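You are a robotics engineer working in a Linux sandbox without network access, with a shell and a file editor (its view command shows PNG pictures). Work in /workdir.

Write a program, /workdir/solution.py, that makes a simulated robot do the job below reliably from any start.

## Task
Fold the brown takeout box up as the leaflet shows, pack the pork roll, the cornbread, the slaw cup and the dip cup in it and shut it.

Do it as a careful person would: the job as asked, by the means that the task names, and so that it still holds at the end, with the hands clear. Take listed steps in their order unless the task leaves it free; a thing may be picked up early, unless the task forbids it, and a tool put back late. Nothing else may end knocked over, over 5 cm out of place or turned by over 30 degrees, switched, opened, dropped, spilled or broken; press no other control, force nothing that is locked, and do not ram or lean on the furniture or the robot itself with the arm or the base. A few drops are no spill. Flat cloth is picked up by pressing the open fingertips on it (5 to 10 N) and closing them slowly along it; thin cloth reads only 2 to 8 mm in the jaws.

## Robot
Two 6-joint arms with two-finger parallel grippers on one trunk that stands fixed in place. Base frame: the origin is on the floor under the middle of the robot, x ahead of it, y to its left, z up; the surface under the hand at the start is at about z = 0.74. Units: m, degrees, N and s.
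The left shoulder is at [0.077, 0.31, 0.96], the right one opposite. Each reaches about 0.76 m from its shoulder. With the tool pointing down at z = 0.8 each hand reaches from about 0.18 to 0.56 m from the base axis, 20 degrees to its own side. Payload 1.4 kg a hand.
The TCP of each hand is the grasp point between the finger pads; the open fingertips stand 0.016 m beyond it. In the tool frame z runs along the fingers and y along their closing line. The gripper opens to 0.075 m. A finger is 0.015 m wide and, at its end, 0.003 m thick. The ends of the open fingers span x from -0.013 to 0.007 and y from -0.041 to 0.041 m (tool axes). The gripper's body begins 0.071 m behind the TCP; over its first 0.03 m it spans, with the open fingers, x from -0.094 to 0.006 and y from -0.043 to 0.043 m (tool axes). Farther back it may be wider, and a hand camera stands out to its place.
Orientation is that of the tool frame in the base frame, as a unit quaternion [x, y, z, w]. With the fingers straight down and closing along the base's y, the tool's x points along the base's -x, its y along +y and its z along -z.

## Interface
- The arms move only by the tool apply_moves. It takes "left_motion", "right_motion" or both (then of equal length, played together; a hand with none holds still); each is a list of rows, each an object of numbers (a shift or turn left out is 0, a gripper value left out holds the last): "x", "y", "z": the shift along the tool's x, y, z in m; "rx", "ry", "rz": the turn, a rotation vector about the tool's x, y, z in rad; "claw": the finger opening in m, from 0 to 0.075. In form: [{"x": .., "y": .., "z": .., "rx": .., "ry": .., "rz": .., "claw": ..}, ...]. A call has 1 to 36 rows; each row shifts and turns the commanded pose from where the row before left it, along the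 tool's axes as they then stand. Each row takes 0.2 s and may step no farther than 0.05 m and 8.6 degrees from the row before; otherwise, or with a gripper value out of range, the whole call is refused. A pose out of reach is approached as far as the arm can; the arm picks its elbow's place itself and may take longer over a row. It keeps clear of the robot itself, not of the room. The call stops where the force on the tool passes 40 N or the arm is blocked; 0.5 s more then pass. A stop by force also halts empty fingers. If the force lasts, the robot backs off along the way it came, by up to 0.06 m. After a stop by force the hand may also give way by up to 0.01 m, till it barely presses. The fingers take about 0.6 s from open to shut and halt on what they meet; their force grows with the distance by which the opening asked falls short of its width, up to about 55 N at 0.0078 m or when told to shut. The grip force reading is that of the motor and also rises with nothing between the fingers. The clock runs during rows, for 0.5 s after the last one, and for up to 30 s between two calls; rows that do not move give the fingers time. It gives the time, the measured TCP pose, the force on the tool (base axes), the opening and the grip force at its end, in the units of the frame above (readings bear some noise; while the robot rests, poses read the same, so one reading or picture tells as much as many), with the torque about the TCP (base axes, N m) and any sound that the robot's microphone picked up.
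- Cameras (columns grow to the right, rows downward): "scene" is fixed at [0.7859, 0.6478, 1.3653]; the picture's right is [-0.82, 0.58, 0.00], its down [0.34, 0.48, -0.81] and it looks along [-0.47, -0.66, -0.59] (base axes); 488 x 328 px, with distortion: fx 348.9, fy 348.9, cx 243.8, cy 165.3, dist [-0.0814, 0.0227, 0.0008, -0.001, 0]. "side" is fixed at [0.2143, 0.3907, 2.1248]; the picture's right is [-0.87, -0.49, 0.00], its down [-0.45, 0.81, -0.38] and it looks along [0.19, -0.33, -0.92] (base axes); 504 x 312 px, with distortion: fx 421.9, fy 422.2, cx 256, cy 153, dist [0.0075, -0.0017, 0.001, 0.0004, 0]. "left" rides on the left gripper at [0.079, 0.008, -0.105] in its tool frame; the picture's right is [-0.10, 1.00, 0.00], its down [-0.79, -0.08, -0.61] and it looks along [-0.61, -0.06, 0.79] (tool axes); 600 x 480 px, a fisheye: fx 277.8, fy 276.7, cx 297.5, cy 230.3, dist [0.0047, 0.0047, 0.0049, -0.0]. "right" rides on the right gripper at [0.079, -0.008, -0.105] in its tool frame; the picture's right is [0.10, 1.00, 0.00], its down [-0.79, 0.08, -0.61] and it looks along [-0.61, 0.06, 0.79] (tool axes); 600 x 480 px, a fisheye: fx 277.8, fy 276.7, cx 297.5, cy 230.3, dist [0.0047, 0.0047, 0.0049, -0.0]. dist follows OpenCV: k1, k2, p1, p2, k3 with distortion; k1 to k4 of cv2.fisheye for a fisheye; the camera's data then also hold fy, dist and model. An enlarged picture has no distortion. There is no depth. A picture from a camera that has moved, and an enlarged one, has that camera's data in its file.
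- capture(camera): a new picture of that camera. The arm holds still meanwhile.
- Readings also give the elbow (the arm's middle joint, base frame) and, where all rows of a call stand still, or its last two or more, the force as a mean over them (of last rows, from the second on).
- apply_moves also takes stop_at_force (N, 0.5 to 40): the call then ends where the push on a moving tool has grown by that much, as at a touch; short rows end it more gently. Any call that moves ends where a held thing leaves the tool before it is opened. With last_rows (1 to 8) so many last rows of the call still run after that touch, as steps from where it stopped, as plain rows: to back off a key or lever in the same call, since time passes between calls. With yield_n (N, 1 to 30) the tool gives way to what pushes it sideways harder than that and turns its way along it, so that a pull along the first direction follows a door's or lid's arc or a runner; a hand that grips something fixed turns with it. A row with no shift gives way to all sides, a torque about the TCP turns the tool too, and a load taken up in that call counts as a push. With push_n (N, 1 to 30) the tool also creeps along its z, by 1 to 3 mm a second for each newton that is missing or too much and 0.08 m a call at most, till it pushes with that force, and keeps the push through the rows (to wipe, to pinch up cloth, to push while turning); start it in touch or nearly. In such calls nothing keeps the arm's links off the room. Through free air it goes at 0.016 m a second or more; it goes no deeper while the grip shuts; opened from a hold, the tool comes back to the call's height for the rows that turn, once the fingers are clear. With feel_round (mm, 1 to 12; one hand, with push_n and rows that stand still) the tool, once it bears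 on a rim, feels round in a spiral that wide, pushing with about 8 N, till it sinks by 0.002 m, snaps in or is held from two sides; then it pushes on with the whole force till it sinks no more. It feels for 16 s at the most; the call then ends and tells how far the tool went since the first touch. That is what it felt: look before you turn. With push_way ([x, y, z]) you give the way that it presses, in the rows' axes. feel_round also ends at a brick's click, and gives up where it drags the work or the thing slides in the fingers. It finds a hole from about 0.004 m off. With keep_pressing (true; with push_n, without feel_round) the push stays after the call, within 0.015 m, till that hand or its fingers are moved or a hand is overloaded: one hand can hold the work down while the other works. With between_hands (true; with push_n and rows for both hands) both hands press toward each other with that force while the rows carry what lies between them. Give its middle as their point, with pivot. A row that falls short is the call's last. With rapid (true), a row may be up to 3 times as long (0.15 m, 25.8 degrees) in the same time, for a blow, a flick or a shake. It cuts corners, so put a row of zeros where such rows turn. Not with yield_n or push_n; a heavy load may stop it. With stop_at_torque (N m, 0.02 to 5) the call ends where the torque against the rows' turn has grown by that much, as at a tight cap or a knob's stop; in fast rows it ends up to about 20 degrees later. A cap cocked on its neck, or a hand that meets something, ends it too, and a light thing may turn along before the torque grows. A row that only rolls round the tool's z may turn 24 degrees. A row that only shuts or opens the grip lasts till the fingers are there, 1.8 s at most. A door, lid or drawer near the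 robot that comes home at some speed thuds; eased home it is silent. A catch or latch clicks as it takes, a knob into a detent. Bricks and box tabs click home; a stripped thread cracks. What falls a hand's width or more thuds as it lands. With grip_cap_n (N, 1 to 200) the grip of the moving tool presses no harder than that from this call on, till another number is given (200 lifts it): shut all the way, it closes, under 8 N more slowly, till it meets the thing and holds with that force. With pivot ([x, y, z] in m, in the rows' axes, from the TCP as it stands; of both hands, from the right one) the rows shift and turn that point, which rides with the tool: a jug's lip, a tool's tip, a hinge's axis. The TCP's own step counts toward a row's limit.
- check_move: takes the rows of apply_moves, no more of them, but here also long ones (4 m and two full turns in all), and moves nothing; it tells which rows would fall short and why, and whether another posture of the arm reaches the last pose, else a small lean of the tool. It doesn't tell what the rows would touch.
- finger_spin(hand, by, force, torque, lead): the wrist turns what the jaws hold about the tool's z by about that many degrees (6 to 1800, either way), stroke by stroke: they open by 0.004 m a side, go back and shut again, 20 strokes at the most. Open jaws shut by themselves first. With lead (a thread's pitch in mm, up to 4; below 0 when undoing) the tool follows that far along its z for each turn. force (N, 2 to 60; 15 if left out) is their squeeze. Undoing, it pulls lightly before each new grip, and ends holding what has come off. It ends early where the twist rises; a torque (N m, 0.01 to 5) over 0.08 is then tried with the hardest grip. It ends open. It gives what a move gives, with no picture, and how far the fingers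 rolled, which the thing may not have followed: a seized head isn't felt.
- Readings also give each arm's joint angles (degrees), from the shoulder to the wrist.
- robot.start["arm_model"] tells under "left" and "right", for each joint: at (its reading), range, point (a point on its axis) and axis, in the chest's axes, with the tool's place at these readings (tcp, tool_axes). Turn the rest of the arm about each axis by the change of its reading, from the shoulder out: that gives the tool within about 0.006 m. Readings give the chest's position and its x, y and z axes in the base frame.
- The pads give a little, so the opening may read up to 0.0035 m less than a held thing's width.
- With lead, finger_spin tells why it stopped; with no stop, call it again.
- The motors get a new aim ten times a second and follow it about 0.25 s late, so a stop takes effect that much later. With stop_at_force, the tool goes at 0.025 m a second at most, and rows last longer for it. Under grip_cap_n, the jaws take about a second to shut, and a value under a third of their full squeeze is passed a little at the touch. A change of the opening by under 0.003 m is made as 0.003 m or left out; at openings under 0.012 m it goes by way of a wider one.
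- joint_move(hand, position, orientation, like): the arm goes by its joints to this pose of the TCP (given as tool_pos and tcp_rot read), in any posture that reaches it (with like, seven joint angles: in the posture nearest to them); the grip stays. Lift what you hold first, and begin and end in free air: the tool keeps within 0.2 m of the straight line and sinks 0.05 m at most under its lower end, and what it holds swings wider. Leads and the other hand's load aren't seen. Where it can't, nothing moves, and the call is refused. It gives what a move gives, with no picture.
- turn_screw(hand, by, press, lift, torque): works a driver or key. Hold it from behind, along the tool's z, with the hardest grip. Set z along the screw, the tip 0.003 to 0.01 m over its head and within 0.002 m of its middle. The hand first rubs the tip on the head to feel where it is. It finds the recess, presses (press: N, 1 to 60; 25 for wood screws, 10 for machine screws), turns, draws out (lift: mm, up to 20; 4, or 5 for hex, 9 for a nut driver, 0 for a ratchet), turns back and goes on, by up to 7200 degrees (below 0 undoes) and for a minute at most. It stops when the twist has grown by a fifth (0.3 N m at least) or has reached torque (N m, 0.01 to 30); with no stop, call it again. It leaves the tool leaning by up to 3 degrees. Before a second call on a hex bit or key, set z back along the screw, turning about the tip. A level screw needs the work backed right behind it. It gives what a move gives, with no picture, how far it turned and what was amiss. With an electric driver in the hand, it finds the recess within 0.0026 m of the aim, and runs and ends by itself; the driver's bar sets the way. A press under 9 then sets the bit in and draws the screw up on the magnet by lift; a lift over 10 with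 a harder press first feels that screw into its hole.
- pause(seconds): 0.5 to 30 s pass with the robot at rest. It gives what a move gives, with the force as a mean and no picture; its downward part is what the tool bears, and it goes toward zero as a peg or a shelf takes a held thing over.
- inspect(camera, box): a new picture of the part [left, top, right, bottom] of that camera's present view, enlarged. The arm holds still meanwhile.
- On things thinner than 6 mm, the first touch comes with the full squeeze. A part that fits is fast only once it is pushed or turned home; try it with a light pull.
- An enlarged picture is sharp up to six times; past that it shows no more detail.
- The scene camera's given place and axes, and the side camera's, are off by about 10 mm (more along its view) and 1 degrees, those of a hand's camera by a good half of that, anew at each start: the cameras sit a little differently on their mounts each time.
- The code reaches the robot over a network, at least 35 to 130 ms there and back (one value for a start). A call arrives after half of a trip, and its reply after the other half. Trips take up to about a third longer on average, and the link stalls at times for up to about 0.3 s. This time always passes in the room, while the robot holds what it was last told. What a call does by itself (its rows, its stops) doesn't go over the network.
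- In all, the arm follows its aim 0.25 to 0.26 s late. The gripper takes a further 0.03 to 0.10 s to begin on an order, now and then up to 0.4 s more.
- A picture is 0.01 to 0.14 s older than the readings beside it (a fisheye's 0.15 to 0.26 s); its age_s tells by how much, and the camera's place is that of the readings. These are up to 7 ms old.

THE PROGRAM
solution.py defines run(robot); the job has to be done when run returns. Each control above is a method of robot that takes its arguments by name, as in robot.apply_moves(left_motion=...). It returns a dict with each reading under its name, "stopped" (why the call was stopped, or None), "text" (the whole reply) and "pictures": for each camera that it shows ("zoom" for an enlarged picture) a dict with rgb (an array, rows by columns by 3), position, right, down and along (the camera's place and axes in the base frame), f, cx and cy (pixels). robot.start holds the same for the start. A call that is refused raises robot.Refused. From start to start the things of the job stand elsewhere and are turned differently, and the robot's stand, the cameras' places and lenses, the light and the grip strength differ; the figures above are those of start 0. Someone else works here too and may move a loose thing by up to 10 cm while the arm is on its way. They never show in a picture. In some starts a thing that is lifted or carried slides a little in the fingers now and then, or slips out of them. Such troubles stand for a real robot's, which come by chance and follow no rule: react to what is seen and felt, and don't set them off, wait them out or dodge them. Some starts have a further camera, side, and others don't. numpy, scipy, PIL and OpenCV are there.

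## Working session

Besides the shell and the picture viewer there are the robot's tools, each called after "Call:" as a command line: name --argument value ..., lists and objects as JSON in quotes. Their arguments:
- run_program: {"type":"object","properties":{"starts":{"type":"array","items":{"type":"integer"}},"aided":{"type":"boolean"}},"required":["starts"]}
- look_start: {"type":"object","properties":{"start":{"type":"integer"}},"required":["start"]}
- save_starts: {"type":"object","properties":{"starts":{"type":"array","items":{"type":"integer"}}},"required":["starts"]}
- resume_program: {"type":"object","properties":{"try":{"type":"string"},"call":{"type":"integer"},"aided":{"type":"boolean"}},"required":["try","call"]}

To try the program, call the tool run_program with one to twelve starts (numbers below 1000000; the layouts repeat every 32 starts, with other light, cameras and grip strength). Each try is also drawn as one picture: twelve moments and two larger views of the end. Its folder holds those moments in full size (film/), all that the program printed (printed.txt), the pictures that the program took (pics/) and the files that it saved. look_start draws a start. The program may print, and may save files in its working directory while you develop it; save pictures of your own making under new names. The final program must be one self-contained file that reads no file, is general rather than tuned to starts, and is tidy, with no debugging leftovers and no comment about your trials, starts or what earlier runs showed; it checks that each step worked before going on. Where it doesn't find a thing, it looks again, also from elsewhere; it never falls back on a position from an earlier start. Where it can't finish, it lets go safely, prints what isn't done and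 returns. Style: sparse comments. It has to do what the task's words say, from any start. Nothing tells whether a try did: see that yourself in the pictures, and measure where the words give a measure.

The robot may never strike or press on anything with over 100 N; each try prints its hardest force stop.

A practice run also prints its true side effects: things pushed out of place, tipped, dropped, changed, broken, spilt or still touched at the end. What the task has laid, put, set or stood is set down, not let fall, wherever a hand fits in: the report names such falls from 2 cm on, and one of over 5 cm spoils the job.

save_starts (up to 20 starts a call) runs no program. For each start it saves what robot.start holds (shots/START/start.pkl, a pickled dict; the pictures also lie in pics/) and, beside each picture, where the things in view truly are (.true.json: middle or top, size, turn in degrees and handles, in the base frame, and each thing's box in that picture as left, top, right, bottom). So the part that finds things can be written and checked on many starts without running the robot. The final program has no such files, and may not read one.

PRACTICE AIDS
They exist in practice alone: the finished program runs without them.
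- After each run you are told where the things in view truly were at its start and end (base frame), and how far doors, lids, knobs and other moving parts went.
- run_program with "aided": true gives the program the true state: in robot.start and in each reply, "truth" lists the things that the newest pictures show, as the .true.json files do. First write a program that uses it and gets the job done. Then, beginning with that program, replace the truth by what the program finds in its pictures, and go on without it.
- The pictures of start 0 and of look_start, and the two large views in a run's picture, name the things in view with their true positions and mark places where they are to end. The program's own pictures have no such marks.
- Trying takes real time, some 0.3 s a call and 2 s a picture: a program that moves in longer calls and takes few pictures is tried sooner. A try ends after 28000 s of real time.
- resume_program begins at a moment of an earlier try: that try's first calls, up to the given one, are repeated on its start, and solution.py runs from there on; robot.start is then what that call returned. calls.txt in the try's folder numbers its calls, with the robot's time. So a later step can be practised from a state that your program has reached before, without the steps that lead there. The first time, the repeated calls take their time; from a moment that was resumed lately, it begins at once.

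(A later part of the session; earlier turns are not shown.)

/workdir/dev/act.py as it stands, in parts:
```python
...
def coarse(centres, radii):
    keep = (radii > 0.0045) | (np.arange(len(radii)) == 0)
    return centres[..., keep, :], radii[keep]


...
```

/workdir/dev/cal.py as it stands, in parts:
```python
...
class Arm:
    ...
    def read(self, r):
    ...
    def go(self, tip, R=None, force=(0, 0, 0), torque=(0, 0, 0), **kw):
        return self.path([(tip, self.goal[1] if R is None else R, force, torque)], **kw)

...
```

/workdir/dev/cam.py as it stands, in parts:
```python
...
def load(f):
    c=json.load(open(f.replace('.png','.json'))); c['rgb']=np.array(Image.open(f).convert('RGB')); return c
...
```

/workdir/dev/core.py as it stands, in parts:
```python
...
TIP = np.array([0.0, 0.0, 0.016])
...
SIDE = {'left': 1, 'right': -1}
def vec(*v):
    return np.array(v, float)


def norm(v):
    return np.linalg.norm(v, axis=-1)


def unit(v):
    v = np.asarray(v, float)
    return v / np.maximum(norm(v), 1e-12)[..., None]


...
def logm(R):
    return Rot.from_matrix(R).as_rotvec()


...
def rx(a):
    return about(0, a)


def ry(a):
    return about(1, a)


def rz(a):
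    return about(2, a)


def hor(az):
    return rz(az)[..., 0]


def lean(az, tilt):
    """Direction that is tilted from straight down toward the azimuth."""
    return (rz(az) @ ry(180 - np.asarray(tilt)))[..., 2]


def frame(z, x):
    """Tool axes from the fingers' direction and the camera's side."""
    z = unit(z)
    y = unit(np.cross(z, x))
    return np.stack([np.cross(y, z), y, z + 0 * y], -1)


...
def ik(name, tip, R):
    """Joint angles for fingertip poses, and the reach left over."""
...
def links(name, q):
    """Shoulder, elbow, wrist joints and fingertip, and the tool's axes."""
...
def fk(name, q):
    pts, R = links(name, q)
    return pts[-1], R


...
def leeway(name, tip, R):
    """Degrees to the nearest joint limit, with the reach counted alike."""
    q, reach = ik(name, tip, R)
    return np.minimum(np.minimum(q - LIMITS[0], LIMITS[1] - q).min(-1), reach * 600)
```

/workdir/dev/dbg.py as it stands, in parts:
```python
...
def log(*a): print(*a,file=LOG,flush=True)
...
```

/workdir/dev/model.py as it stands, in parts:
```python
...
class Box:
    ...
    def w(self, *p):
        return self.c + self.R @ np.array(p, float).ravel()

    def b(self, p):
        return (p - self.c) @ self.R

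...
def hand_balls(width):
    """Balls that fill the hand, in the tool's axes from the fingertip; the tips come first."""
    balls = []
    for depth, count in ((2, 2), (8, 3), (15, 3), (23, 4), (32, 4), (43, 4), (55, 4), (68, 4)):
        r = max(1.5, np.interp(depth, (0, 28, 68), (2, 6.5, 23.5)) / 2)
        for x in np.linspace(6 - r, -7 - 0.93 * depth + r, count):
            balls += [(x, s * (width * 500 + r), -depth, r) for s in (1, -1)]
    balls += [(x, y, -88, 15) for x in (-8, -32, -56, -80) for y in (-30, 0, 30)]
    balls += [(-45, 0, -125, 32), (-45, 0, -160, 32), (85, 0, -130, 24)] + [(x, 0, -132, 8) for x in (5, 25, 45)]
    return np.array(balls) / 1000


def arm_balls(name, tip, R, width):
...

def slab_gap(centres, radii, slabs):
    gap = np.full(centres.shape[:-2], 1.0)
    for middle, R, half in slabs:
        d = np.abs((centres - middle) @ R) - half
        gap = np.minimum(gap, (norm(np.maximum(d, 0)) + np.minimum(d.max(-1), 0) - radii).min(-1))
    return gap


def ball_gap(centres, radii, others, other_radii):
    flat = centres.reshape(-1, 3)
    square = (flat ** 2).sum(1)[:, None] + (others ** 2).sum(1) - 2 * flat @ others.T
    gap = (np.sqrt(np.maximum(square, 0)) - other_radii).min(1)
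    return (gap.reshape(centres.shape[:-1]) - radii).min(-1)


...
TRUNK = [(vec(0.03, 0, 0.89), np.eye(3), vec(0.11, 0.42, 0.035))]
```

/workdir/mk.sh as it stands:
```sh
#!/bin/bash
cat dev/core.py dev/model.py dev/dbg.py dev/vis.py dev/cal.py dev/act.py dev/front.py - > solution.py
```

```bash
cd /workdir
./mk.sh <<'E'
def seq(p0,R0,poses):
    rows=[]; p,R=p0,R0
    for pn,Rn in poses:
        d=R.T@(pn-Rn@TIP-p+R@TIP); rows.append(dict(zip(('x','y','z','rx','ry','rz'),map(float,np.r_[d,logm(R.T@Rn)])))); p,R=pn,Rn
    return rows
def run(robot):
    A={n:Arm(robot,n) for n in SIDE}
    rng=np.random.default_rng(int(abs(robot.start['left_tool_pos'][0])*1e5))
    for a in A.values():
        a.go(vec(0.3,0.45*SIDE[a.name],0.97),frame(lean(0,15),hor(180)),claw=0)
    def draw(name,c,s):
        tips=c+rng.uniform(-1,1,(300,3))*s
        az=rng.uniform(-180,180,300); Rs=rz(az)@ry(-rng.uniform(0,50,300))@rz(rng.uniform(-180,180,300))@np.diag([-1.0,1,-1])
        ok=(leeway(name,tips,Rs)>6)&(tips[:,2]>0.69)
        tips,Rs=tips[ok],Rs[ok]
        if not len(tips): return None
        ok=slab_gap(*arm_balls(name,tips,Rs,0),TRUNK)>0.03
        return (tips[ok][0],Rs[ok][0]) if ok.any() else None
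    data=[]; t0=time.time()
    while len(data)<260:
        still,mover=('left','right') if rng.random()<0.6 else ('right','left')
        P=draw(still,vec(0.42,-0.08,0.77),vec(0.17,0.22,0.07))
        if P is None: continue
        Q=draw(mover,P[0]+[0,0,0.02],vec(0.13,0.13,0.07))
        if Q is None: continue
        other=arm_balls(still,*P,0)
        d=unit(vec(rng.normal()*0.6,SIDE[mover],rng.normal()*0.3))
        s=np.arange(0.25,-0.2,-0.004); tips=Q[0]+s[:,None]*d; Rs=np.broadcast_to(Q[1],(len(s),3,3))
        g=ball_gap(*coarse(*arm_balls(mover,tips,Rs,0)),*coarse(*other))
        if g[0]<0.085 or g.min()>-0.01: continue
        i0=np.argmax(g<0.085); i1=np.argmax(g<-0.01)
        tips=np.linspace(tips[i0],tips[i1]-d*0.01,31); Rs=Rs[:31]
        if leeway(mover,tips,Rs).min()<4 or slab_gap(*arm_balls(mover,tips,Rs,0),TRUNK).min()<0.02: continue
        def lead(name,tip,R):
            q0,q1=ik(name,*A[name].cmd)[0],ik(name,tip,R)[0]
            return [fk(name,q0+(q1-q0)*f) for f in (1/3,2/3,1)]
        ls=lead(still,*P); lm=lead(mover,tips[0],Q[1])
        ps=ls+[ls[-1]]*33; pm=[A[mover].cmd]*3+lm+[(t,Q[1]) for t in tips[1:]]
        try: r=robot.check_move(**{still+'_motion':seq(*A[still].cmd,ps),mover+'_motion':seq(*A[mover].cmd,pm)})
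        except robot.Refused as e:
            log('refused',e); continue
        data.append((still,P,mover,tips,Q[1],r['text']))
        if len(data)<6: log(r['text'][:600])
    pickle.dump(data,open('guard.pkl','wb')); log(time.time()-t0)
E
```

```text
(no output)
```

Call:
run_program --starts '[17,3,8,2,5,9]'

```text
start 17: the program ran to its end; ended at 39 s after 262 calls; force stops 0; side effects: none; picture: runs/046_start17/film.png
truly, at the start (base frame, m): brown takeout box middle [0.412, -0.213, 0.741], turned 175.0 degrees; pork roll middle [0.495, 0.037, 0.759], turned -2.0 degrees; brown takeout box inside top [0.412, -0.215, 0.743], turned 175.0 degrees; cornbread middle [0.349, 0.072, 0.757], turned 54.0 degrees; slaw cup middle [0.577, 0.185, 0.76], turned -172.0 degrees; dip cup middle [0.459, 0.211, 0.756], turned 15.0 degrees; brown takeout box right side middle [0.285, -0.203, 0.741], turned to 0.0 degrees (shut 90.0, open 0.0); brown takeout box right front ear middle [0.294, -0.086, 0.741], turned to -0.0 degrees (shut 90.0, open 0.0); brown takeout box front wall middle [0.422, -0.095, 0.741], turned to -0.0 degrees (shut 90.0, open 0.0); brown takeout box wall top middle [0.424, -0.066, 0.741], turned to -0.0 degrees (shut 90.0, open 0.0); brown takeout box right back ear middle [0.275, -0.32, 0.741], turned to 0.0 degrees (shut 90.0, open 0.0); brown takeout box inner wall middle [0.426, -0.036, 0.741], turned to -0.0 degrees (shut 90.0, open 0.0); brown takeout box back wall middle [0.403, -0.331, 0.741], turned to -0.0 degrees (shut 90.0, open 0.0); brown takeout box left side middle [0.54, -0.223, 0.741], turned to 0.0 degrees (shut 90.0, open 0.0); brown takeout box left front ear middle [0.549, -0.106, 0.741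], turned to -0.0 degrees (shut 90.0, open 0.0); brown takeout box right lid wing middle [0.276, -0.438, 0.741], turned to 0.0 degrees (shut 90.0, open 0.0)
truly, at the end (base frame, m): brown takeout box middle [0.412, -0.213, 0.741], turned 175.0 degrees; pork roll middle [0.495, 0.037, 0.759], turned -2.0 degrees; brown takeout box inside top [0.412, -0.215, 0.743], turned 175.0 degrees; cornbread middle [0.349, 0.072, 0.757], turned 54.0 degrees; slaw cup middle [0.577, 0.185, 0.76], turned -172.0 degrees; dip cup middle [0.459, 0.211, 0.756], turned 15.0 degrees; brown takeout box right lid wing middle [0.276, -0.438, 0.741], turned to 0.0 degrees (shut 90.0, open 0.0); brown takeout box lid middle [0.394, -0.444, 0.741], turned to 0.0 degrees (shut 90.0, open 0.0); brown takeout box lid flap middle [0.386, -0.552, 0.741], turned to 0.0 degrees (shut 90.0, open 0.0); brown takeout box right back ear middle [0.275, -0.32, 0.741], turned to 0.0 degrees (shut 90.0, open 0.0); brown takeout box back wall middle [0.403, -0.331, 0.741], turned to -0.0 degrees (shut 90.0, open 0.0); brown takeout box left lid wing middle [0.511, -0.457, 0.741], turned to 0.0 degrees (shut 90.0, open 0.0); brown takeout box right side middle [0.285, -0.203, 0.741], turned to 0.0 degrees (shut 90.0, open 0.0); brown takeout box left back ear middle [0.531, -0.341, 0.741], turned to 0.0 degrees (shut 90.0, open 0.0); brown takeout box left side middle [0.54, -0.223, 0.741], turned to 0.0 degrees (shut 90.0, open 0.0)
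truly, parts that move: brown takeout box right side turns from 90 (shut) to 0 (open) degrees: 0 at the start, 0 to 0 on the way, 0 at the end; brown takeout box right front ear turns from 90 (shut) to 0 (open) degrees: -0 at the start, -0 to -0 on the way, -0 at the end; brown takeout box front wall turns from 90 (shut) to 0 (open) degrees: -0 at the start, -0 to -0 on the way, -0 at the end; brown takeout box wall top turns from 90 (shut) to 0 (open) degrees: -0 at the start, -0 to -0 on the way, -0 at the end; brown takeout box right back ear turns from 90 (shut) to 0 (open) degrees: 0 at the start, 0 to 0 on the way, 0 at the end; brown takeout box inner wall turns from 90 (shut) to 0 (open) degrees: -0 at the start, -0 to -0 on the way, -0 at the end; brown takeout box back wall turns from 90 (shut) to 0 (open) degrees: -0 at the start, -0 to -0 on the way, -0 at the end; brown takeout box left side turns from 90 (shut) to 0 (open) degrees: 0 at the start, 0 to 0 on the way, 0 at the end

start 3: the program ran to its end; ended at 45 s after 262 calls; force stops 0; side effects: none; picture: runs/046_start3/film.png
truly, at the start (base frame, m): brown takeout box middle [0.316, -0.149, 0.741], turned 138.0 degrees; pork roll middle [0.512, 0.174, 0.759], turned -158.0 degrees; brown takeout box inside top [0.315, -0.15, 0.743], turned 138.0 degrees; cornbread middle [0.569, 0.091, 0.757], turned -64.0 degrees; slaw cup middle [0.705, 0.152, 0.76], turned -165.0 degrees; dip cup middle [0.59, -0.09, 0.756], turned -138.0 degrees; brown takeout box front wall middle [0.395, -0.061, 0.741], turned to -0.0 degrees (shut 90.0, open 0.0); brown takeout box right side middle [0.221, -0.063, 0.741], turned to 0.0 degrees (shut 90.0, open 0.0); brown takeout box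 wall top middle [0.415, -0.039, 0.741], turned to -0.0 degrees (shut 90.0, open 0.0); brown takeout box right front ear middle [0.3, 0.025, 0.741], turned to -0.0 degrees (shut 90.0, open 0.0); brown takeout box inner wall middle [0.435, -0.017, 0.741], turned to -0.0 degrees (shut 90.0, open 0.0); brown takeout box back wall middle [0.236, -0.236, 0.741], turned to -0.0 degrees (shut 90.0, open 0.0); brown takeout box left side middle [0.411, -0.234, 0.741], turned to 0.0 degrees (shut 90.0, open 0.0); brown takeout box left front ear middle [0.49, -0.147, 0.741], turned to -0.0 degrees (shut 90.0, open 0.0); brown takeout box right back ear middle [0.142, -0.15, 0.741], turned to 0.0 degrees (shut 90.0, open 0.0); brown takeout box left back ear middle [0.332, -0.322, 0.741], turned to 0.0 degrees (shut 90.0, open 0.0)
truly, at the end (base frame, m): brown takeout box middle [0.316, -0.149, 0.741], turned 138.0 degrees; pork roll middle [0.512, 0.174, 0.759], turned -158.0 degrees; brown takeout box inside top [0.315, -0.15, 0.743], turned 138.0 degrees; cornbread middle [0.569, 0.091, 0.757], turned -64.0 degrees; slaw cup middle [0.705, 0.152, 0.76], turned -165.0 degrees; dip cup middle [0.59, -0.09, 0.756], turned -138.0 degrees; brown takeout box left lid wing middle [0.246, -0.402, 0.741], turned to 0.0 degrees (shut 90.0, open 0.0); brown takeout box left back ear middle [0.332, -0.322, 0.741], turned to 0.0 degrees (shut 90.0, open 0.0); brown takeout box lid middle [0.161, -0.32, 0.741], turned to 0.0 degrees (shut 90.0, open 0.0); brown takeout box lid flap middle [0.088, -0.401, 0.741], turned to 0.0 degrees (shut 90.0, open 0.0); brown takeout box back wall middle [0.236, -0.236, 0.741], turned to -0.0 degrees (shut 90.0, open 0.0); brown takeout box left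 side middle [0.411, -0.234, 0.741], turned to 0.0 degrees (shut 90.0, open 0.0); leaflet middle [0.625, -0.391, 0.873], turned -135.0 degrees; brown takeout box right lid wing middle [0.071, -0.244, 0.741], turned to 0.0 degrees (shut 90.0, open 0.0); brown takeout box right back ear middle [0.142, -0.15, 0.741], turned to 0.0 degrees (shut 90.0, open 0.0); brown takeout box left front ear middle [0.49, -0.147, 0.741], turned to -0.0 degrees (shut 90.0, open 0.0)
truly, parts that move: brown takeout box front wall turns from 90 (shut) to 0 (open) degrees: -0 at the start, -0 to -0 on the way, -0 at the end; brown takeout box right side turns from 90 (shut) to 0 (open) degrees: 0 at the start, 0 to 0 on the way, 0 at the end; brown takeout box wall top turns from 90 (shut) to 0 (open) degrees: -0 at the start, -0 to -0 on the way, -0 at the end; brown takeout box right front ear turns from 90 (shut) to 0 (open) degrees: -0 at the start, -0 to -0 on the way, -0 at the end; brown takeout box inner wall turns from 90 (shut) to 0 (open) degrees: -0 at the start, -0 to -0 on the way, -0 at the end; brown takeout box back wall turns from 90 (shut) to 0 (open) degrees: -0 at the start, -0 to -0 on the way, -0 at the end; brown takeout box left side turns from 90 (shut) to 0 (open) degrees: 0 at the start, 0 to 0 on the way, 0 at the end; brown takeout box left front ear turns from 90 (shut) to 0 (open) degrees: -0 at the start, -0 to -0 on the way, -0 at the end

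start 8: the program ran to its end; ended at 48 s after 262 calls; force stops 0; side effects: none; picture: runs/046_start8/film.png
truly, at the start (base frame, m): brown takeout box middle [0.379, -0.104, 0.741], turned 140.0 degrees; pork roll middle [0.554, 0.2, 0.759], turned 70.0 degrees; brown takeout box inside top [0.378, -0.105, 0.743], turned 140.0 degrees; cornbread middle [0.616, 0.076, 0.757], turned 133.0 degrees; slaw cup middle [0.704, 0.115, 0.76], turned 89.0 degrees; dip cup middle [0.702, -0.055, 0.756], turned 85.0 degrees; leaflet middle [0.475, -0.405, 0.873], turned -131.0 degrees; brown takeout box left lid wing middle [0.32, -0.36, 0.741], turned to 0.0 degrees (shut 90.0, open 0.0); brown takeout box lid flap middle [0.162, -0.366, 0.741], turned to 0.0 degrees (shut 90.0, open 0.0); brown takeout box lid middle [0.232, -0.282, 0.741], turned to 0.0 degrees (shut 90.0, open 0.0); brown takeout box left back ear middle [0.403, -0.276, 0.741], turned to 0.0 degrees (shut 90.0, open 0.0); brown takeout box back wall middle [0.304, -0.195, 0.741], turned to -0.0 degrees (shut 90.0, open 0.0); brown takeout box right lid wing middle [0.139, -0.21, 0.741], turned to 0.0 degrees (shut 90.0, open 0.0); brown takeout box left side middle [0.478, -0.186, 0.741], turned to 0.0 degrees (shut 90.0, open 0.0); brown takeout box right back ear middle [0.205, -0.113, 0.741], turned to 0.0 degrees (shut 90.0, open 0.0)
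truly, at the end (base frame, m): brown takeout box middle [0.379, -0.104, 0.741], turned 140.0 degrees; pork roll middle [0.554, 0.2, 0.759], turned 70.0 degrees; brown takeout box inside top [0.378, -0.105, 0.743], turned 140.0 degrees; cornbread middle [0.616, 0.076, 0.757], turned 133.0 degrees; slaw cup middle [0.704, 0.115, 0.76], turned 89.0 degrees; dip cup middle [0.702, -0.055, 0.756], turned 85.0 degrees; leaflet middle [0.475, -0.405, 0.873], turned -131.0 degrees; brown takeout box left lid wing middle [0.32, -0.36, 0.741], turned to 0.0 degrees (shut 90.0, open 0.0); brown takeout box lid flap middle [0.162, -0.366, 0.741], turned to 0.0 degrees (shut 90.0, open 0.0); brown takeout box lid middle [0.232, -0.282, 0.741], turned to 0.0 degrees (shut 90.0, open 0.0); brown takeout box left back ear middle [0.403, -0.276, 0.741], turned to 0.0 degrees (shut 90.0, open 0.0); brown takeout box back wall middle [0.304, -0.195, 0.741], turned to -0.0 degrees (shut 90.0, open 0.0); brown takeout box right lid wing middle [0.139, -0.21, 0.741], turned to 0.0 degrees (shut 90.0, open 0.0); brown takeout box left side middle [0.478, -0.186, 0.741], turned to 0.0 degrees (shut 90.0, open 0.0); brown takeout box right back ear middle [0.205, -0.113, 0.741], turned to 0.0 degrees (shut 90.0, open 0.0)
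truly, parts that move: brown takeout box left lid wing turns from 90 (shut) to 0 (open) degrees: 0 at the start, 0 to 0 on the way, 0 at the end; brown takeout box lid flap turns from 90 (shut) to 0 (open) degrees: 0 at the start, 0 to 0 on the way, 0 at the end; brown takeout box lid turns from 90 (shut) to 0 (open) degrees: 0 at the start, 0 to 0 on the way, 0 at the end; brown takeout box left back ear turns from 90 (shut) to 0 (open) degrees: 0 at the start, 0 to 0 on the way, 0 at the end; brown takeout box back wall turns from 90 (shut) to 0 (open) degrees: -0 at the start, -0 to -0 on the way, -0 at the end; brown takeout box right lid wing turns from 90 (shut) to 0 (open) degrees: 0 at the start, 0 to 0 on the way, 0 at the end; brown takeout box left side turns from 90 (shut) to 0 (open) degrees: 0 at the start, 0 to 0 on the way, 0 at the end; brown takeout box right back ear turns from 90 (shut) to 0 (open) degrees: 0 at the start, 0 to 0 on the way, 0 at the end

start 2: the program ran to its end; ended at 43 s after 262 calls; force stops 0; side effects: none; picture: runs/046_start2/film.png
truly, at the start (base frame, m): brown takeout box middle [0.401, -0.172, 0.741], turned 170.0 degrees; pork roll middle [0.318, 0.206, 0.759], turned -44.0 degrees; brown takeout box inside top [0.4, -0.173, 0.743], turned 170.0 degrees; cornbread middle [0.296, 0.055, 0.757], turned -118.0 degrees; slaw cup middle [0.565, 0.136, 0.76], turned 70.0 degrees; dip cup middle [0.423, 0.18, 0.756], turned 178.0 degrees; brown takeout box right side middle [0.274, -0.15, 0.741], turned to 0.0 degrees (shut 90.0, open 0.0); brown takeout box right front ear middle [0.294, -0.034, 0.741], turned to -0.0 degrees (shut 90.0, open 0.0); brown takeout box front wall middle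 [0.421, -0.055, 0.741], turned to -0.0 degrees (shut 90.0, open 0.0); brown takeout box right back ear middle [0.254, -0.266, 0.741], turned to 0.0 degrees (shut 90.0, open 0.0); brown takeout box wall top middle [0.426, -0.026, 0.741], turned to -0.0 degrees (shut 90.0, open 0.0); brown takeout box inner wall middle [0.431, 0.003, 0.741], turned to -0.0 degrees (shut 90.0, open 0.0); brown takeout box back wall middle [0.381, -0.288, 0.741], turned to -0.0 degrees (shut 90.0, open 0.0); brown takeout box left side middle [0.527, -0.193, 0.741], turned to 0.0 degrees (shut 90.0, open 0.0); brown takeout box left front ear middle [0.547, -0.077, 0.741], turned to -0.0 degrees (shut 90.0, open 0.0); brown takeout box right lid wing middle [0.245, -0.383, 0.741], turned to 0.0 degrees (shut 90.0, open 0.0)
truly, at the end (base frame, m): brown takeout box middle [0.401, -0.172, 0.741], turned 170.0 degrees; pork roll middle [0.318, 0.206, 0.759], turned -44.0 degrees; brown takeout box inside top [0.4, -0.173, 0.743], turned 170.0 degrees; cornbread middle [0.296, 0.055, 0.757], turned -118.0 degrees; slaw cup middle [0.565, 0.136, 0.76], turned 70.0 degrees; dip cup middle [0.423, 0.18, 0.756], turned 178.0 degrees; brown takeout box lid flap middle [0.343, -0.506, 0.741], turned to 0.0 degrees (shut 90.0, open 0.0); brown takeout box right lid wing middle [0.245, -0.383, 0.741], turned to 0.0 degrees (shut 90.0, open 0.0); brown takeout box lid middle [0.361, -0.399, 0.741], turned to 0.0 degrees (shut 90.0, open 0.0); brown takeout box back wall middle [0.381, -0.288, 0.741], turned to -0.0 degrees (shut 90.0, open 0.0); brown takeout box left lid wing middle [0.477, -0.423, 0.741], turned to 0.0 degrees (shut 90.0, open 0.0); brown takeout box right back ear middle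 [0.254, -0.266, 0.741], turned to 0.0 degrees (shut 90.0, open 0.0); brown takeout box left back ear middle [0.507, -0.309, 0.741], turned to 0.0 degrees (shut 90.0, open 0.0); brown takeout box right side middle [0.274, -0.15, 0.741], turned to 0.0 degrees (shut 90.0, open 0.0); brown takeout box left side middle [0.527, -0.193, 0.741], turned to 0.0 degrees (shut 90.0, open 0.0)
truly, parts that move: brown takeout box right side turns from 90 (shut) to 0 (open) degrees: 0 at the start, 0 to 0 on the way, 0 at the end; brown takeout box right front ear turns from 90 (shut) to 0 (open) degrees: -0 at the start, -0 to -0 on the way, -0 at the end; brown takeout box front wall turns from 90 (shut) to 0 (open) degrees: -0 at the start, -0 to -0 on the way, -0 at the end; brown takeout box right back ear turns from 90 (shut) to 0 (open) degrees: 0 at the start, 0 to 0 on the way, 0 at the end; brown takeout box wall top turns from 90 (shut) to 0 (open) degrees: -0 at the start, -0 to -0 on the way, -0 at the end; brown takeout box inner wall turns from 90 (shut) to 0 (open) degrees: -0 at the start, -0 to -0 on the way, -0 at the end; brown takeout box back wall turns from 90 (shut) to 0 (open) degrees: -0 at the start, -0 to -0 on the way, -0 at the end; brown takeout box left side turns from 90 (shut) to 0 (open) degrees: 0 at the start, 0 to 0 on the way, 0 at the end

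start 5: the program ran to its end; ended at 41 s after 262 calls; force stops 0; side effects: none; picture: runs/046_start5/film.png
truly, at the start (base frame, m): brown takeout box middle [0.412, -0.205, 0.741], turned 143.0 degrees; pork roll middle [0.384, 0.271, 0.759], turned 57.0 degrees; brown takeout box inside top [0.411, -0.207, 0.743], turned 143.0 degrees; cornbread middle [0.324, 0.106, 0.757], turned -144.0 degrees; slaw cup middle [0.645, 0.132, 0.76], turned 96.0 degrees; dip cup middle [0.46, 0.072, 0.756], turned 153.0 degrees; brown takeout box right side middle [0.31, -0.127, 0.741], turned to 0.0 degrees (shut 90.0, open 0.0); brown takeout box right front ear middle [0.382, -0.034, 0.741], turned to -0.0 degrees (shut 90.0, open 0.0); brown takeout box right back ear middle [0.239, -0.221, 0.741], turned to 0.0 degrees (shut 90.0, open 0.0); brown takeout box front wall middle [0.484, -0.111, 0.741], turned to -0.0 degrees (shut 90.0, open 0.0); brown takeout box back wall middle [0.34, -0.299, 0.741], turned to -0.0 degrees (shut 90.0, open 0.0); brown takeout box wall top middle [0.502, -0.088, 0.741], turned to -0.0 degrees (shut 90.0, open 0.0); brown takeout box inner wall middle [0.52, -0.064, 0.741], turned to -0.0 degrees (shut 90.0, open 0.0); brown takeout box right lid wing middle [0.176, -0.32, 0.741], turned to 0.0 degrees (shut 90.0, open 0.0); brown takeout box left side middle [0.514, -0.283, 0.741], turned to 0.0 degrees (shut 90.0, open 0.0); brown takeout box lid middle [0.271, -0.389, 0.741], turned to -0.0 degrees (shut 90.0, open 0.0)
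truly, at the end (base frame, m): brown takeout box middle [0.412, -0.205, 0.741], turned 143.0 degrees; pork roll middle [0.384, 0.271, 0.759], turned 57.0 degrees; brown takeout box inside top [0.411, -0.207, 0.743], turned 143.0 degrees; cornbread middle [0.324, 0.106, 0.757], turned -144.0 degrees; slaw cup middle [0.645, 0.132, 0.76], turned 96.0 degrees; dip cup middle [0.46, 0.072, 0.756], turned 153.0 degrees; brown takeout box lid middle [0.271, -0.389, 0.741], turned to -0.0 degrees (shut 90.0, open 0.0); brown takeout box left lid wing middle [0.363, -0.463, 0.741], turned to 0.0 degrees (shut 90.0, open 0.0); brown takeout box lid flap middle [0.205, -0.475, 0.741], turned to 0.0 degrees (shut 90.0, open 0.0); brown takeout box back wall middle [0.34, -0.299, 0.741], turned to -0.0 degrees (shut 90.0, open 0.0); brown takeout box left back ear middle [0.442, -0.376, 0.741], turned to 0.0 degrees (shut 90.0, open 0.0); brown takeout box right lid wing middle [0.176, -0.32, 0.741], turned to 0.0 degrees (shut 90.0, open 0.0); brown takeout box right back ear middle [0.239, -0.221, 0.741], turned to 0.0 degrees (shut 90.0, open 0.0); brown takeout box left side middle [0.514, -0.283, 0.741], turned to 0.0 degrees (shut 90.0, open 0.0); brown takeout box right side middle [0.31, -0.127, 0.741], turned to 0.0 degrees (shut 90.0, open 0.0); brown takeout box front wall middle [0.484, -0.111, 0.741], turned to -0.0 degrees (shut 90.0, open 0.0)
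truly, parts that move: brown takeout box right side turns from 90 (shut) to 0 (open) degrees: 0 at the start, 0 to 0 on the way, 0 at the end; brown takeout box right front ear turns from 90 (shut) to 0 (open) degrees: -0 at the start, -0 to -0 on the way, -0 at the end; brown takeout box right back ear turns from 90 (shut) to 0 (open) degrees: 0 at the start, 0 to 0 on the way, 0 at the end; brown takeout box front wall turns from 90 (shut) to 0 (open) degrees: -0 at the start, -0 to -0 on the way, -0 at the end; brown takeout box back wall turns from 90 (shut) to 0 (open) degrees: -0 at the start, -0 to -0 on the way, -0 at the end; brown takeout box wall top turns from 90 (shut) to 0 (open) degrees: -0 at the start, -0 to -0 on the way, -0 at the end; brown takeout box inner wall turns from 90 (shut) to 0 (open) degrees: -0 at the start, -0 to -0 on the way, -0 at the end; brown takeout box right lid wing turns from 90 (shut) to 0 (open) degrees: 0 at the start, 0 to 0 on the way, 0 at the end

start 9: the program ran to its end; ended at 48 s after 262 calls; force stops 0; side effects: none; picture: runs/046_start9/film.png
truly, at the start (base frame, m): brown takeout box middle [0.449, 0.086, 0.741], turned -177.0 degrees; pork roll middle [0.354, 0.489, 0.759], turned -103.0 degrees; brown takeout box inside top [0.449, 0.084, 0.743], turned -177.0 degrees; cornbread middle [0.329, 0.351, 0.757], turned -164.0 degrees; slaw cup middle [0.585, 0.473, 0.76], turned -68.0 degrees; dip cup middle [0.425, 0.362, 0.756], turned 15.0 degrees; brown takeout box right back ear middle [0.328, -0.038, 0.741], turned to 0.0 degrees (shut 90.0, open 0.0); brown takeout box right side middle [0.321, 0.079, 0.741], turned to 0.0 degrees (shut 90.0, open 0.0); brown takeout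 box right lid wing middle [0.344, -0.155, 0.741], turned to 0.0 degrees (shut 90.0, open 0.0); brown takeout box back wall middle [0.455, -0.032, 0.741], turned to -0.0 degrees (shut 90.0, open 0.0); brown takeout box right front ear middle [0.315, 0.196, 0.741], turned to -0.0 degrees (shut 90.0, open 0.0); brown takeout box lid middle [0.462, -0.145, 0.741], turned to 0.0 degrees (shut 90.0, open 0.0); brown takeout box inner wall middle [0.44, 0.263, 0.741], turned to -0.0 degrees (shut 90.0, open 0.0); brown takeout box wall top middle [0.441, 0.234, 0.741], turned to -0.0 degrees (shut 90.0, open 0.0); brown takeout box front wall middle [0.443, 0.204, 0.741], turned to -0.0 degrees (shut 90.0, open 0.0); brown takeout box left back ear middle [0.583, -0.025, 0.741], turned to 0.0 degrees (shut 90.0, open 0.0)
truly, at the end (base frame, m): brown takeout box middle [0.449, 0.086, 0.741], turned -177.0 degrees; pork roll middle [0.354, 0.489, 0.759], turned -103.0 degrees; brown takeout box inside top [0.449, 0.084, 0.743], turned -177.0 degrees; cornbread middle [0.329, 0.351, 0.757], turned -164.0 degrees; slaw cup middle [0.585, 0.473, 0.76], turned -68.0 degrees; dip cup middle [0.425, 0.362, 0.756], turned 15.0 degrees; brown takeout box inner wall middle [0.44, 0.263, 0.741], turned to -0.0 degrees (shut 90.0, open 0.0); brown takeout box right front ear middle [0.315, 0.196, 0.741], turned to -0.0 degrees (shut 90.0, open 0.0); brown takeout box wall top middle [0.441, 0.234, 0.741], turned to -0.0 degrees (shut 90.0, open 0.0); brown takeout box lid flap middle [0.467, -0.253, 0.741], turned to 0.0 degrees (shut 90.0, open 0.0); brown takeout box front wall middle [0.443, 0.204, 0.741], turned to -0.0 degrees (shut 90.0, open 0.0); brown takeout box right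 lid wing middle [0.344, -0.155, 0.741], turned to 0.0 degrees (shut 90.0, open 0.0); brown takeout box lid middle [0.462, -0.145, 0.741], turned to 0.0 degrees (shut 90.0, open 0.0); brown takeout box left front ear middle [0.571, 0.21, 0.741], turned to -0.0 degrees (shut 90.0, open 0.0); brown takeout box right side middle [0.321, 0.079, 0.741], turned to 0.0 degrees (shut 90.0, open 0.0)
truly, parts that move: brown takeout box right back ear turns from 90 (shut) to 0 (open) degrees: 0 at the start, 0 to 0 on the way, 0 at the end; brown takeout box right side turns from 90 (shut) to 0 (open) degrees: 0 at the start, 0 to 0 on the way, 0 at the end; brown takeout box right lid wing turns from 90 (shut) to 0 (open) degrees: 0 at the start, 0 to 0 on the way, 0 at the end; brown takeout box back wall turns from 90 (shut) to 0 (open) degrees: -0 at the start, -0 to -0 on the way, -0 at the end; brown takeout box right front ear turns from 90 (shut) to 0 (open) degrees: -0 at the start, -0 to -0 on the way, -0 at the end; brown takeout box lid turns from 90 (shut) to 0 (open) degrees: 0 at the start, 0 to 0 on the way, 0 at the end; brown takeout box inner wall turns from 90 (shut) to 0 (open) degrees: -0 at the start, -0 to -0 on the way, -0 at the end; brown takeout box wall top turns from 90 (shut) to 0 (open) degrees: -0 at the start, -0 to -0 on the way, -0 at the end
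```

```bash
cd /workdir; ls runs | tail -7; cut -c1-600 runs/046_start17/log.txt | head -20
```

```text
045_start17
046_start17
046_start2
046_start3
046_start5
046_start8
046_start9
every row is in reach
every row is in reach
every row is in reach
every row is in reach
left hand would fall short: row 29, 30, 31, 32, 33, 34, 35, 36 (row 29: the arm would meet the other arm; short by 0.006 m and 0.0 degrees; another posture of the arm reaches the last pose)
175.43126225471497
```

```bash
cd /workdir; mkdir -p tools; cat > tools/guardfit.py <<'E'
import pickle,glob,re,sys
exec(open('dev/core.py').read()); exec(open('dev/model.py').read())
np.set_printoptions(suppress=True,linewidth=200,precision=1)
D=[d for f in glob.glob('runs/046_*/guard.pkl') for d in pickle.load(open(f,'rb'))]
B=[];F=[];odd=0
for still,P,mover,tips,R,text in D:
    if text.startswith('every'): F.append((still,P,mover,(tips[-1],R))); continue
    m=re.match(mover+r' hand would fall short: row (\d+).*\(row \d+: the arm would meet the other arm; short by ([\d.]+) m',text)
    if not m or int(m[1])<8: odd+=1; continue
    k=int(m[1])-6; d=unit(tips[1]-tips[0]); t=tips[k]-d*float(m[2])
    B.append((still,P,mover,(t,R))); F.append((still,P,mover,(tips[max(0,k-6)],R)))
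print(len(D),len(B),len(F),odd)
def qs(S):
    ql=np.array([ik('left',*(P if s=='left' else Q))[0] for s,P,m,Q in S]); qr=np.array([ik('right',*(P if s=='right' else Q))[0] for s,P,m,Q in S]); return ql,qr
pickle.dump((qs(B),qs(F)),open('tools/guard_q.pkl','wb'))
g=[];who=[]
for s,P,m,Q in B:
    a,ra=arm_balls(s,*P,0);b,rb=arm_balls(m,*Q,0)
    G=norm(a[:,None]-b[None])-ra[:,None]-rb[None]; i,j=np.unravel_index(G.argmin(),G.shape); g.append(G.min()*1000); who.append((i,j))
g=np.array(g); print(np.percentile(g,[0,1,5,25,50,75,95,99,100]))
grp=lambda i:'finger' if i<56 else 'rail' if i<68 else 'motor' if i<70 else 'cam' if i<74 else 'wrist' if i<77 else 'fore'
import collections
c=collections.defaultdict(list)
for x,(i,j) in zip(g,who): c[tuple(sorted((grp(i),grp(j))))].append(x)
for k,v in sorted(c.items()): print(k,len(v),np.percentile(v,[0,10,50,90,100]))
E
python3 tools/guardfit.py
```

```text
1560 921 1538 22
[-19.3 -17.  -13.4  -2.4  10.   23.6  41.3  46.1  68. ]
('cam', 'cam') 18 [-12.7  -1.6   6.2  22.8  23.2]
('cam', 'finger') 27 [-14.5 -11.4   1.2  20.9  28.4]
('cam', 'motor') 3 [-5.5 -3.4  5.   5.1  5.1]
('cam', 'rail') 45 [-15.9 -11.6   0.1  22.7  43.2]
('cam', 'wrist') 118 [-18.4 -13.1   1.5  33.   41.2]
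('finger', 'finger') 1 [27.8 27.8 27.8 27.8 27.8]
('finger', 'rail') 95 [-17.  -13.7  -3.   20.7  34.7]
('finger', 'wrist') 4 [-9.9 -7.3  4.1  9.5  9.6]
('fore', 'rail') 2 [24.6 26.3 33.3 40.4 42.1]
('fore', 'wrist') 22 [-12.6  -5.9  18.9  43.   68. ]
('motor', 'rail') 6 [-14.  -13.   -7.1   3.5   9.1]
('rail', 'rail') 188 [-19.3  -8.9   8.5  30.3  42.4]
('rail', 'wrist') 284 [-18.7  -7.4  14.3  40.9  50.3]
('wrist', 'wrist') 108 [-15.5  12.7  23.4  42.4  49.9]
```

```bash
cd /workdir; cat > tools/guardfit2.py <<'E'
import pickle,sys
exec(open('dev/core.py').read()); exec(open('dev/model.py').read())
np.set_printoptions(suppress=True,linewidth=200,precision=1)
B,F=pickle.load(open('tools/guard_q.pkl','rb'))
def frames(name,q):
    pts,R=links(name,q); a,sh,el,bend,yaw,roll=q.T; A=rz(a)
    P4=A@ry(sh+el+bend)
    return [(pts[4],R),(pts[3],P4@rx(-yaw)),(pts[2],P4),(pts[2],A@ry(sh+el))]
init=[(0,-5,0,-10,8),(0,-15,0,-35,15),(0,-25,0,-60,25),(0,-10,30,-88,20),(0,-10,-30,-88,20),(0,-80,30,-88,20),(0,-80,-30,-88,20),(0,-45,30,-88,20),(0,-45,-30,-88,20),(0,-45,0,-120,35),(0,85,0,-130,25),(0,40,0,-132,10),
 (1,0,0,35,38),(1,0,0,0,40),(1,30,0,0,35),(1,-30,0,0,35),(2,0,25,0,40),(2,0,-25,0,40),(2,0,0,40,38),(2,40,0,60,35),(2,-40,0,60,35),(3,0,0,-50,35),(3,0,0,-110,35),(3,40,0,-60,30),(3,40,0,-150,35)]
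fr=np.array([i[0] for i in init]); X0=np.array([i[1:] for i in init],float)/1000
def prep(S):
    out=[]
    for n,q in zip(('left','right'),S):
        f=frames(n,q); out.append((np.stack([f[k][0] for k in fr],1),np.stack([f[k][1] for k in fr],1)))
    return out
PB,PF=prep(B),prep(F)
def gaps(P,X,T):
    C=[p+np.einsum('nkij,kj->nki',R,X[:,:3]) for p,R in P]
    D=C[0][:,:,None]-C[1][:,None]; d=norm(D); G=d-X[:,3][:,None]-X[:,3]
    m=G.min((1,2)); W=np.exp(-(G-m[:,None,None])/T); W/=W.sum((1,2),keepdims=True); U=D/d[...,None]*W[...,None]
    J=np.zeros((len(m),len(X),4))
    J[...,:3]=np.einsum('nki,nkij->nkj',U.sum(2),P[0][1])-np.einsum('nki,nkij->nkj',U.sum(1),P[1][1]); J[...,3]=-W.sum(2)-W.sum(1)
    return m,J.reshape(len(m),-1)
X=X0.copy()
for it in range(90):
    T=0.012*0.96**it
    m,J=gaps(PB,X,T); mf,Jf=gaps(PF,X,T); bad=mf<0.002
    r=np.r_[m,mf[bad]-0.002]; Jj=np.r_[J,Jf[bad]]; w=1/(1+(r/0.01)**2)**0.5
    H=Jj.T@(Jj*w[:,None])+np.eye(J.shape[1])*0.8
    X=X-np.linalg.solve(H,Jj.T@(w*r)+0.02*(X-X0).ravel()).reshape(X.shape)*0.8
    X[:,3]=np.maximum(X[:,3],0.002)
print(np.percentile(m*1000,[0,1,5,25,50,75,95,99,100]),bad.sum(),mf.min())
for k,x,u in zip(fr,X,np.abs(J.reshape(len(m),-1,4)[...,3]).sum(0)): print(k,(x*1000).round(0),int(u))
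pickle.dump((fr,X),open('tools/guard_model.pkl','wb'))
E
time python3 tools/guardfit2.py
```

```text
[-11.7  -9.1  -5.6  -1.9   0.4   2.7   6.4  10.3  25.7] 156 -0.006926319657567226
0 [-31.   2. -11.   4.] 6
0 [  3.  16. -31.   6.] 5
0 [-36. -30. -49.   2.] 5
0 [ -7.  35. -94.   8.] 32
0 [ -3. -43. -86.   3.] 17
0 [-95.  32. -82.   4.] 67
0 [-93. -32. -80.   6.] 64
0 [-65.  44. -93.   4.] 31
0 [ -50.  -52. -100.    2.] 21
0 [ -97.    6. -122.    2.] 34
0 [  92.   -1. -139.    8.] 75
0 [  36.   -0. -137.    4.] 23
1 [ 1.  2. 18. 28.] 46
1 [-22.  -2. -11.  31.] 37
1 [11. -2. -3. 25.] 6
1 [-70.  -1.   4.  33.] 737
2 [-11.  23.  -6.  26.] 47
2 [ -9. -15.  -3.  36.] 55
2 [-3. -0. 13. 47.] 127
2 [25. -5. 35. 20.] 1
2 [-70.  -0.  55.  31.] 306
3 [-12.   1. -42.  40.] 19
3 [  -1.   -0. -110.   34.] 12
3 [ 16.  -2. -30.  36.] 37
3 [   2.    1. -236.   84.] 20
real	0m27.311s
user	0m30.505s
sys	0m6.019s
```

```bash
cd /workdir; python3 - <<'E'
s=open('dev/model.py').read()
a=s.index("    balls += [(x, y, -88, 15)"); b=s.index("def slab_gap")
s=s[:a]+'''    balls += [(x, y, -88, 15) for x in (-8, -32, -56, -82) for y in (-30, 0, 30)]
    balls += [(-45, 0, -125, 32), (-45, 0, -165, 30), (-82, 0, -116, 17), (85, 0, -132, 20)] + [(x, 0, -134, 8) for x in (5, 25, 45)]
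    return np.array(balls) / 1000


WRIST_BALLS = np.array([(-70, 0, 78, 33), (-70, 0, 55, 31), (-25, 0, 66, 32), (-3, 0, 10, 47)]) / 1000
FOREARM_BALLS = np.array([(0, 0, -42, 40), (0, 0, -100, 35), (0, 0, -150, 38), (0, 0, -195, 48), (10, 0, -240, 70)]) / 1000


def arm_balls(name, tip, R, width):
    q = ik(name, tip, R)[0]
    wrist = links(name, q)[0][2]
    swing, slope = rz(q[..., 0]), q[..., 1] + q[..., 2]
    parts = (tip, R, hand_balls(width)), (wrist, swing @ ry(slope + q[..., 3]), WRIST_BALLS), (wrist, swing @ ry(slope), FOREARM_BALLS)
    return (np.concatenate([p[..., None, :] + balls[:, :3] @ np.swapaxes(axes, -1, -2) for p, axes, balls in parts], -2),
            np.concatenate([balls[:, 3] for _, _, balls in parts]))


'''+s[b:]
open('dev/model.py','w').write(s)
E
sed -i 's/i<70 else .cam. if i<74 else .wrist. if i<77/i<71 else "cam" if i<75 else "wrist" if i<79/' tools/guardfit.py; python3 tools/guardfit.py
```

```text
1560 921 1538 22
[-20.5 -16.5 -12.7  -5.6  -1.2   2.4   7.4  12.   18.7]
('cam', 'cam') 2 [-8.7 -7.3 -1.6  4.1  5.5]
('cam', 'finger') 18 [-12.8 -10.2  -3.5   4.9   8. ]
('cam', 'motor') 10 [-11.5 -10.7  -7.   -0.6   7.4]
('cam', 'rail') 20 [-12.7 -10.9  -4.6   2.9   7.1]
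('cam', 'wrist') 92 [-17.3 -13.6  -7.5  -0.1  14.2]
('finger', 'motor') 5 [-15.  -14.2 -12.6  -2.1  -1.5]
('finger', 'rail') 60 [-17.  -14.3  -9.5  -1.9   7.2]
('finger', 'wrist') 3 [-5.  -3.6  1.9  5.8  6.8]
('fore', 'fore') 2 [12.3 12.9 15.5 18.1 18.7]
('fore', 'wrist') 59 [-8.7 -4.5  2.8 10.9 18.6]
('motor', 'rail') 27 [-18.8 -14.5  -6.   -1.2   6.2]
('motor', 'wrist') 62 [-9.  -5.8 -0.4  4.   6.4]
('rail', 'rail') 54 [-20.5 -14.5  -8.    0.1   2.7]
('rail', 'wrist') 158 [-9.2 -5.6 -0.2  5.8 13.1]
('wrist', 'wrist') 349 [-13.4  -5.3   0.6   6.2  16.1]
```

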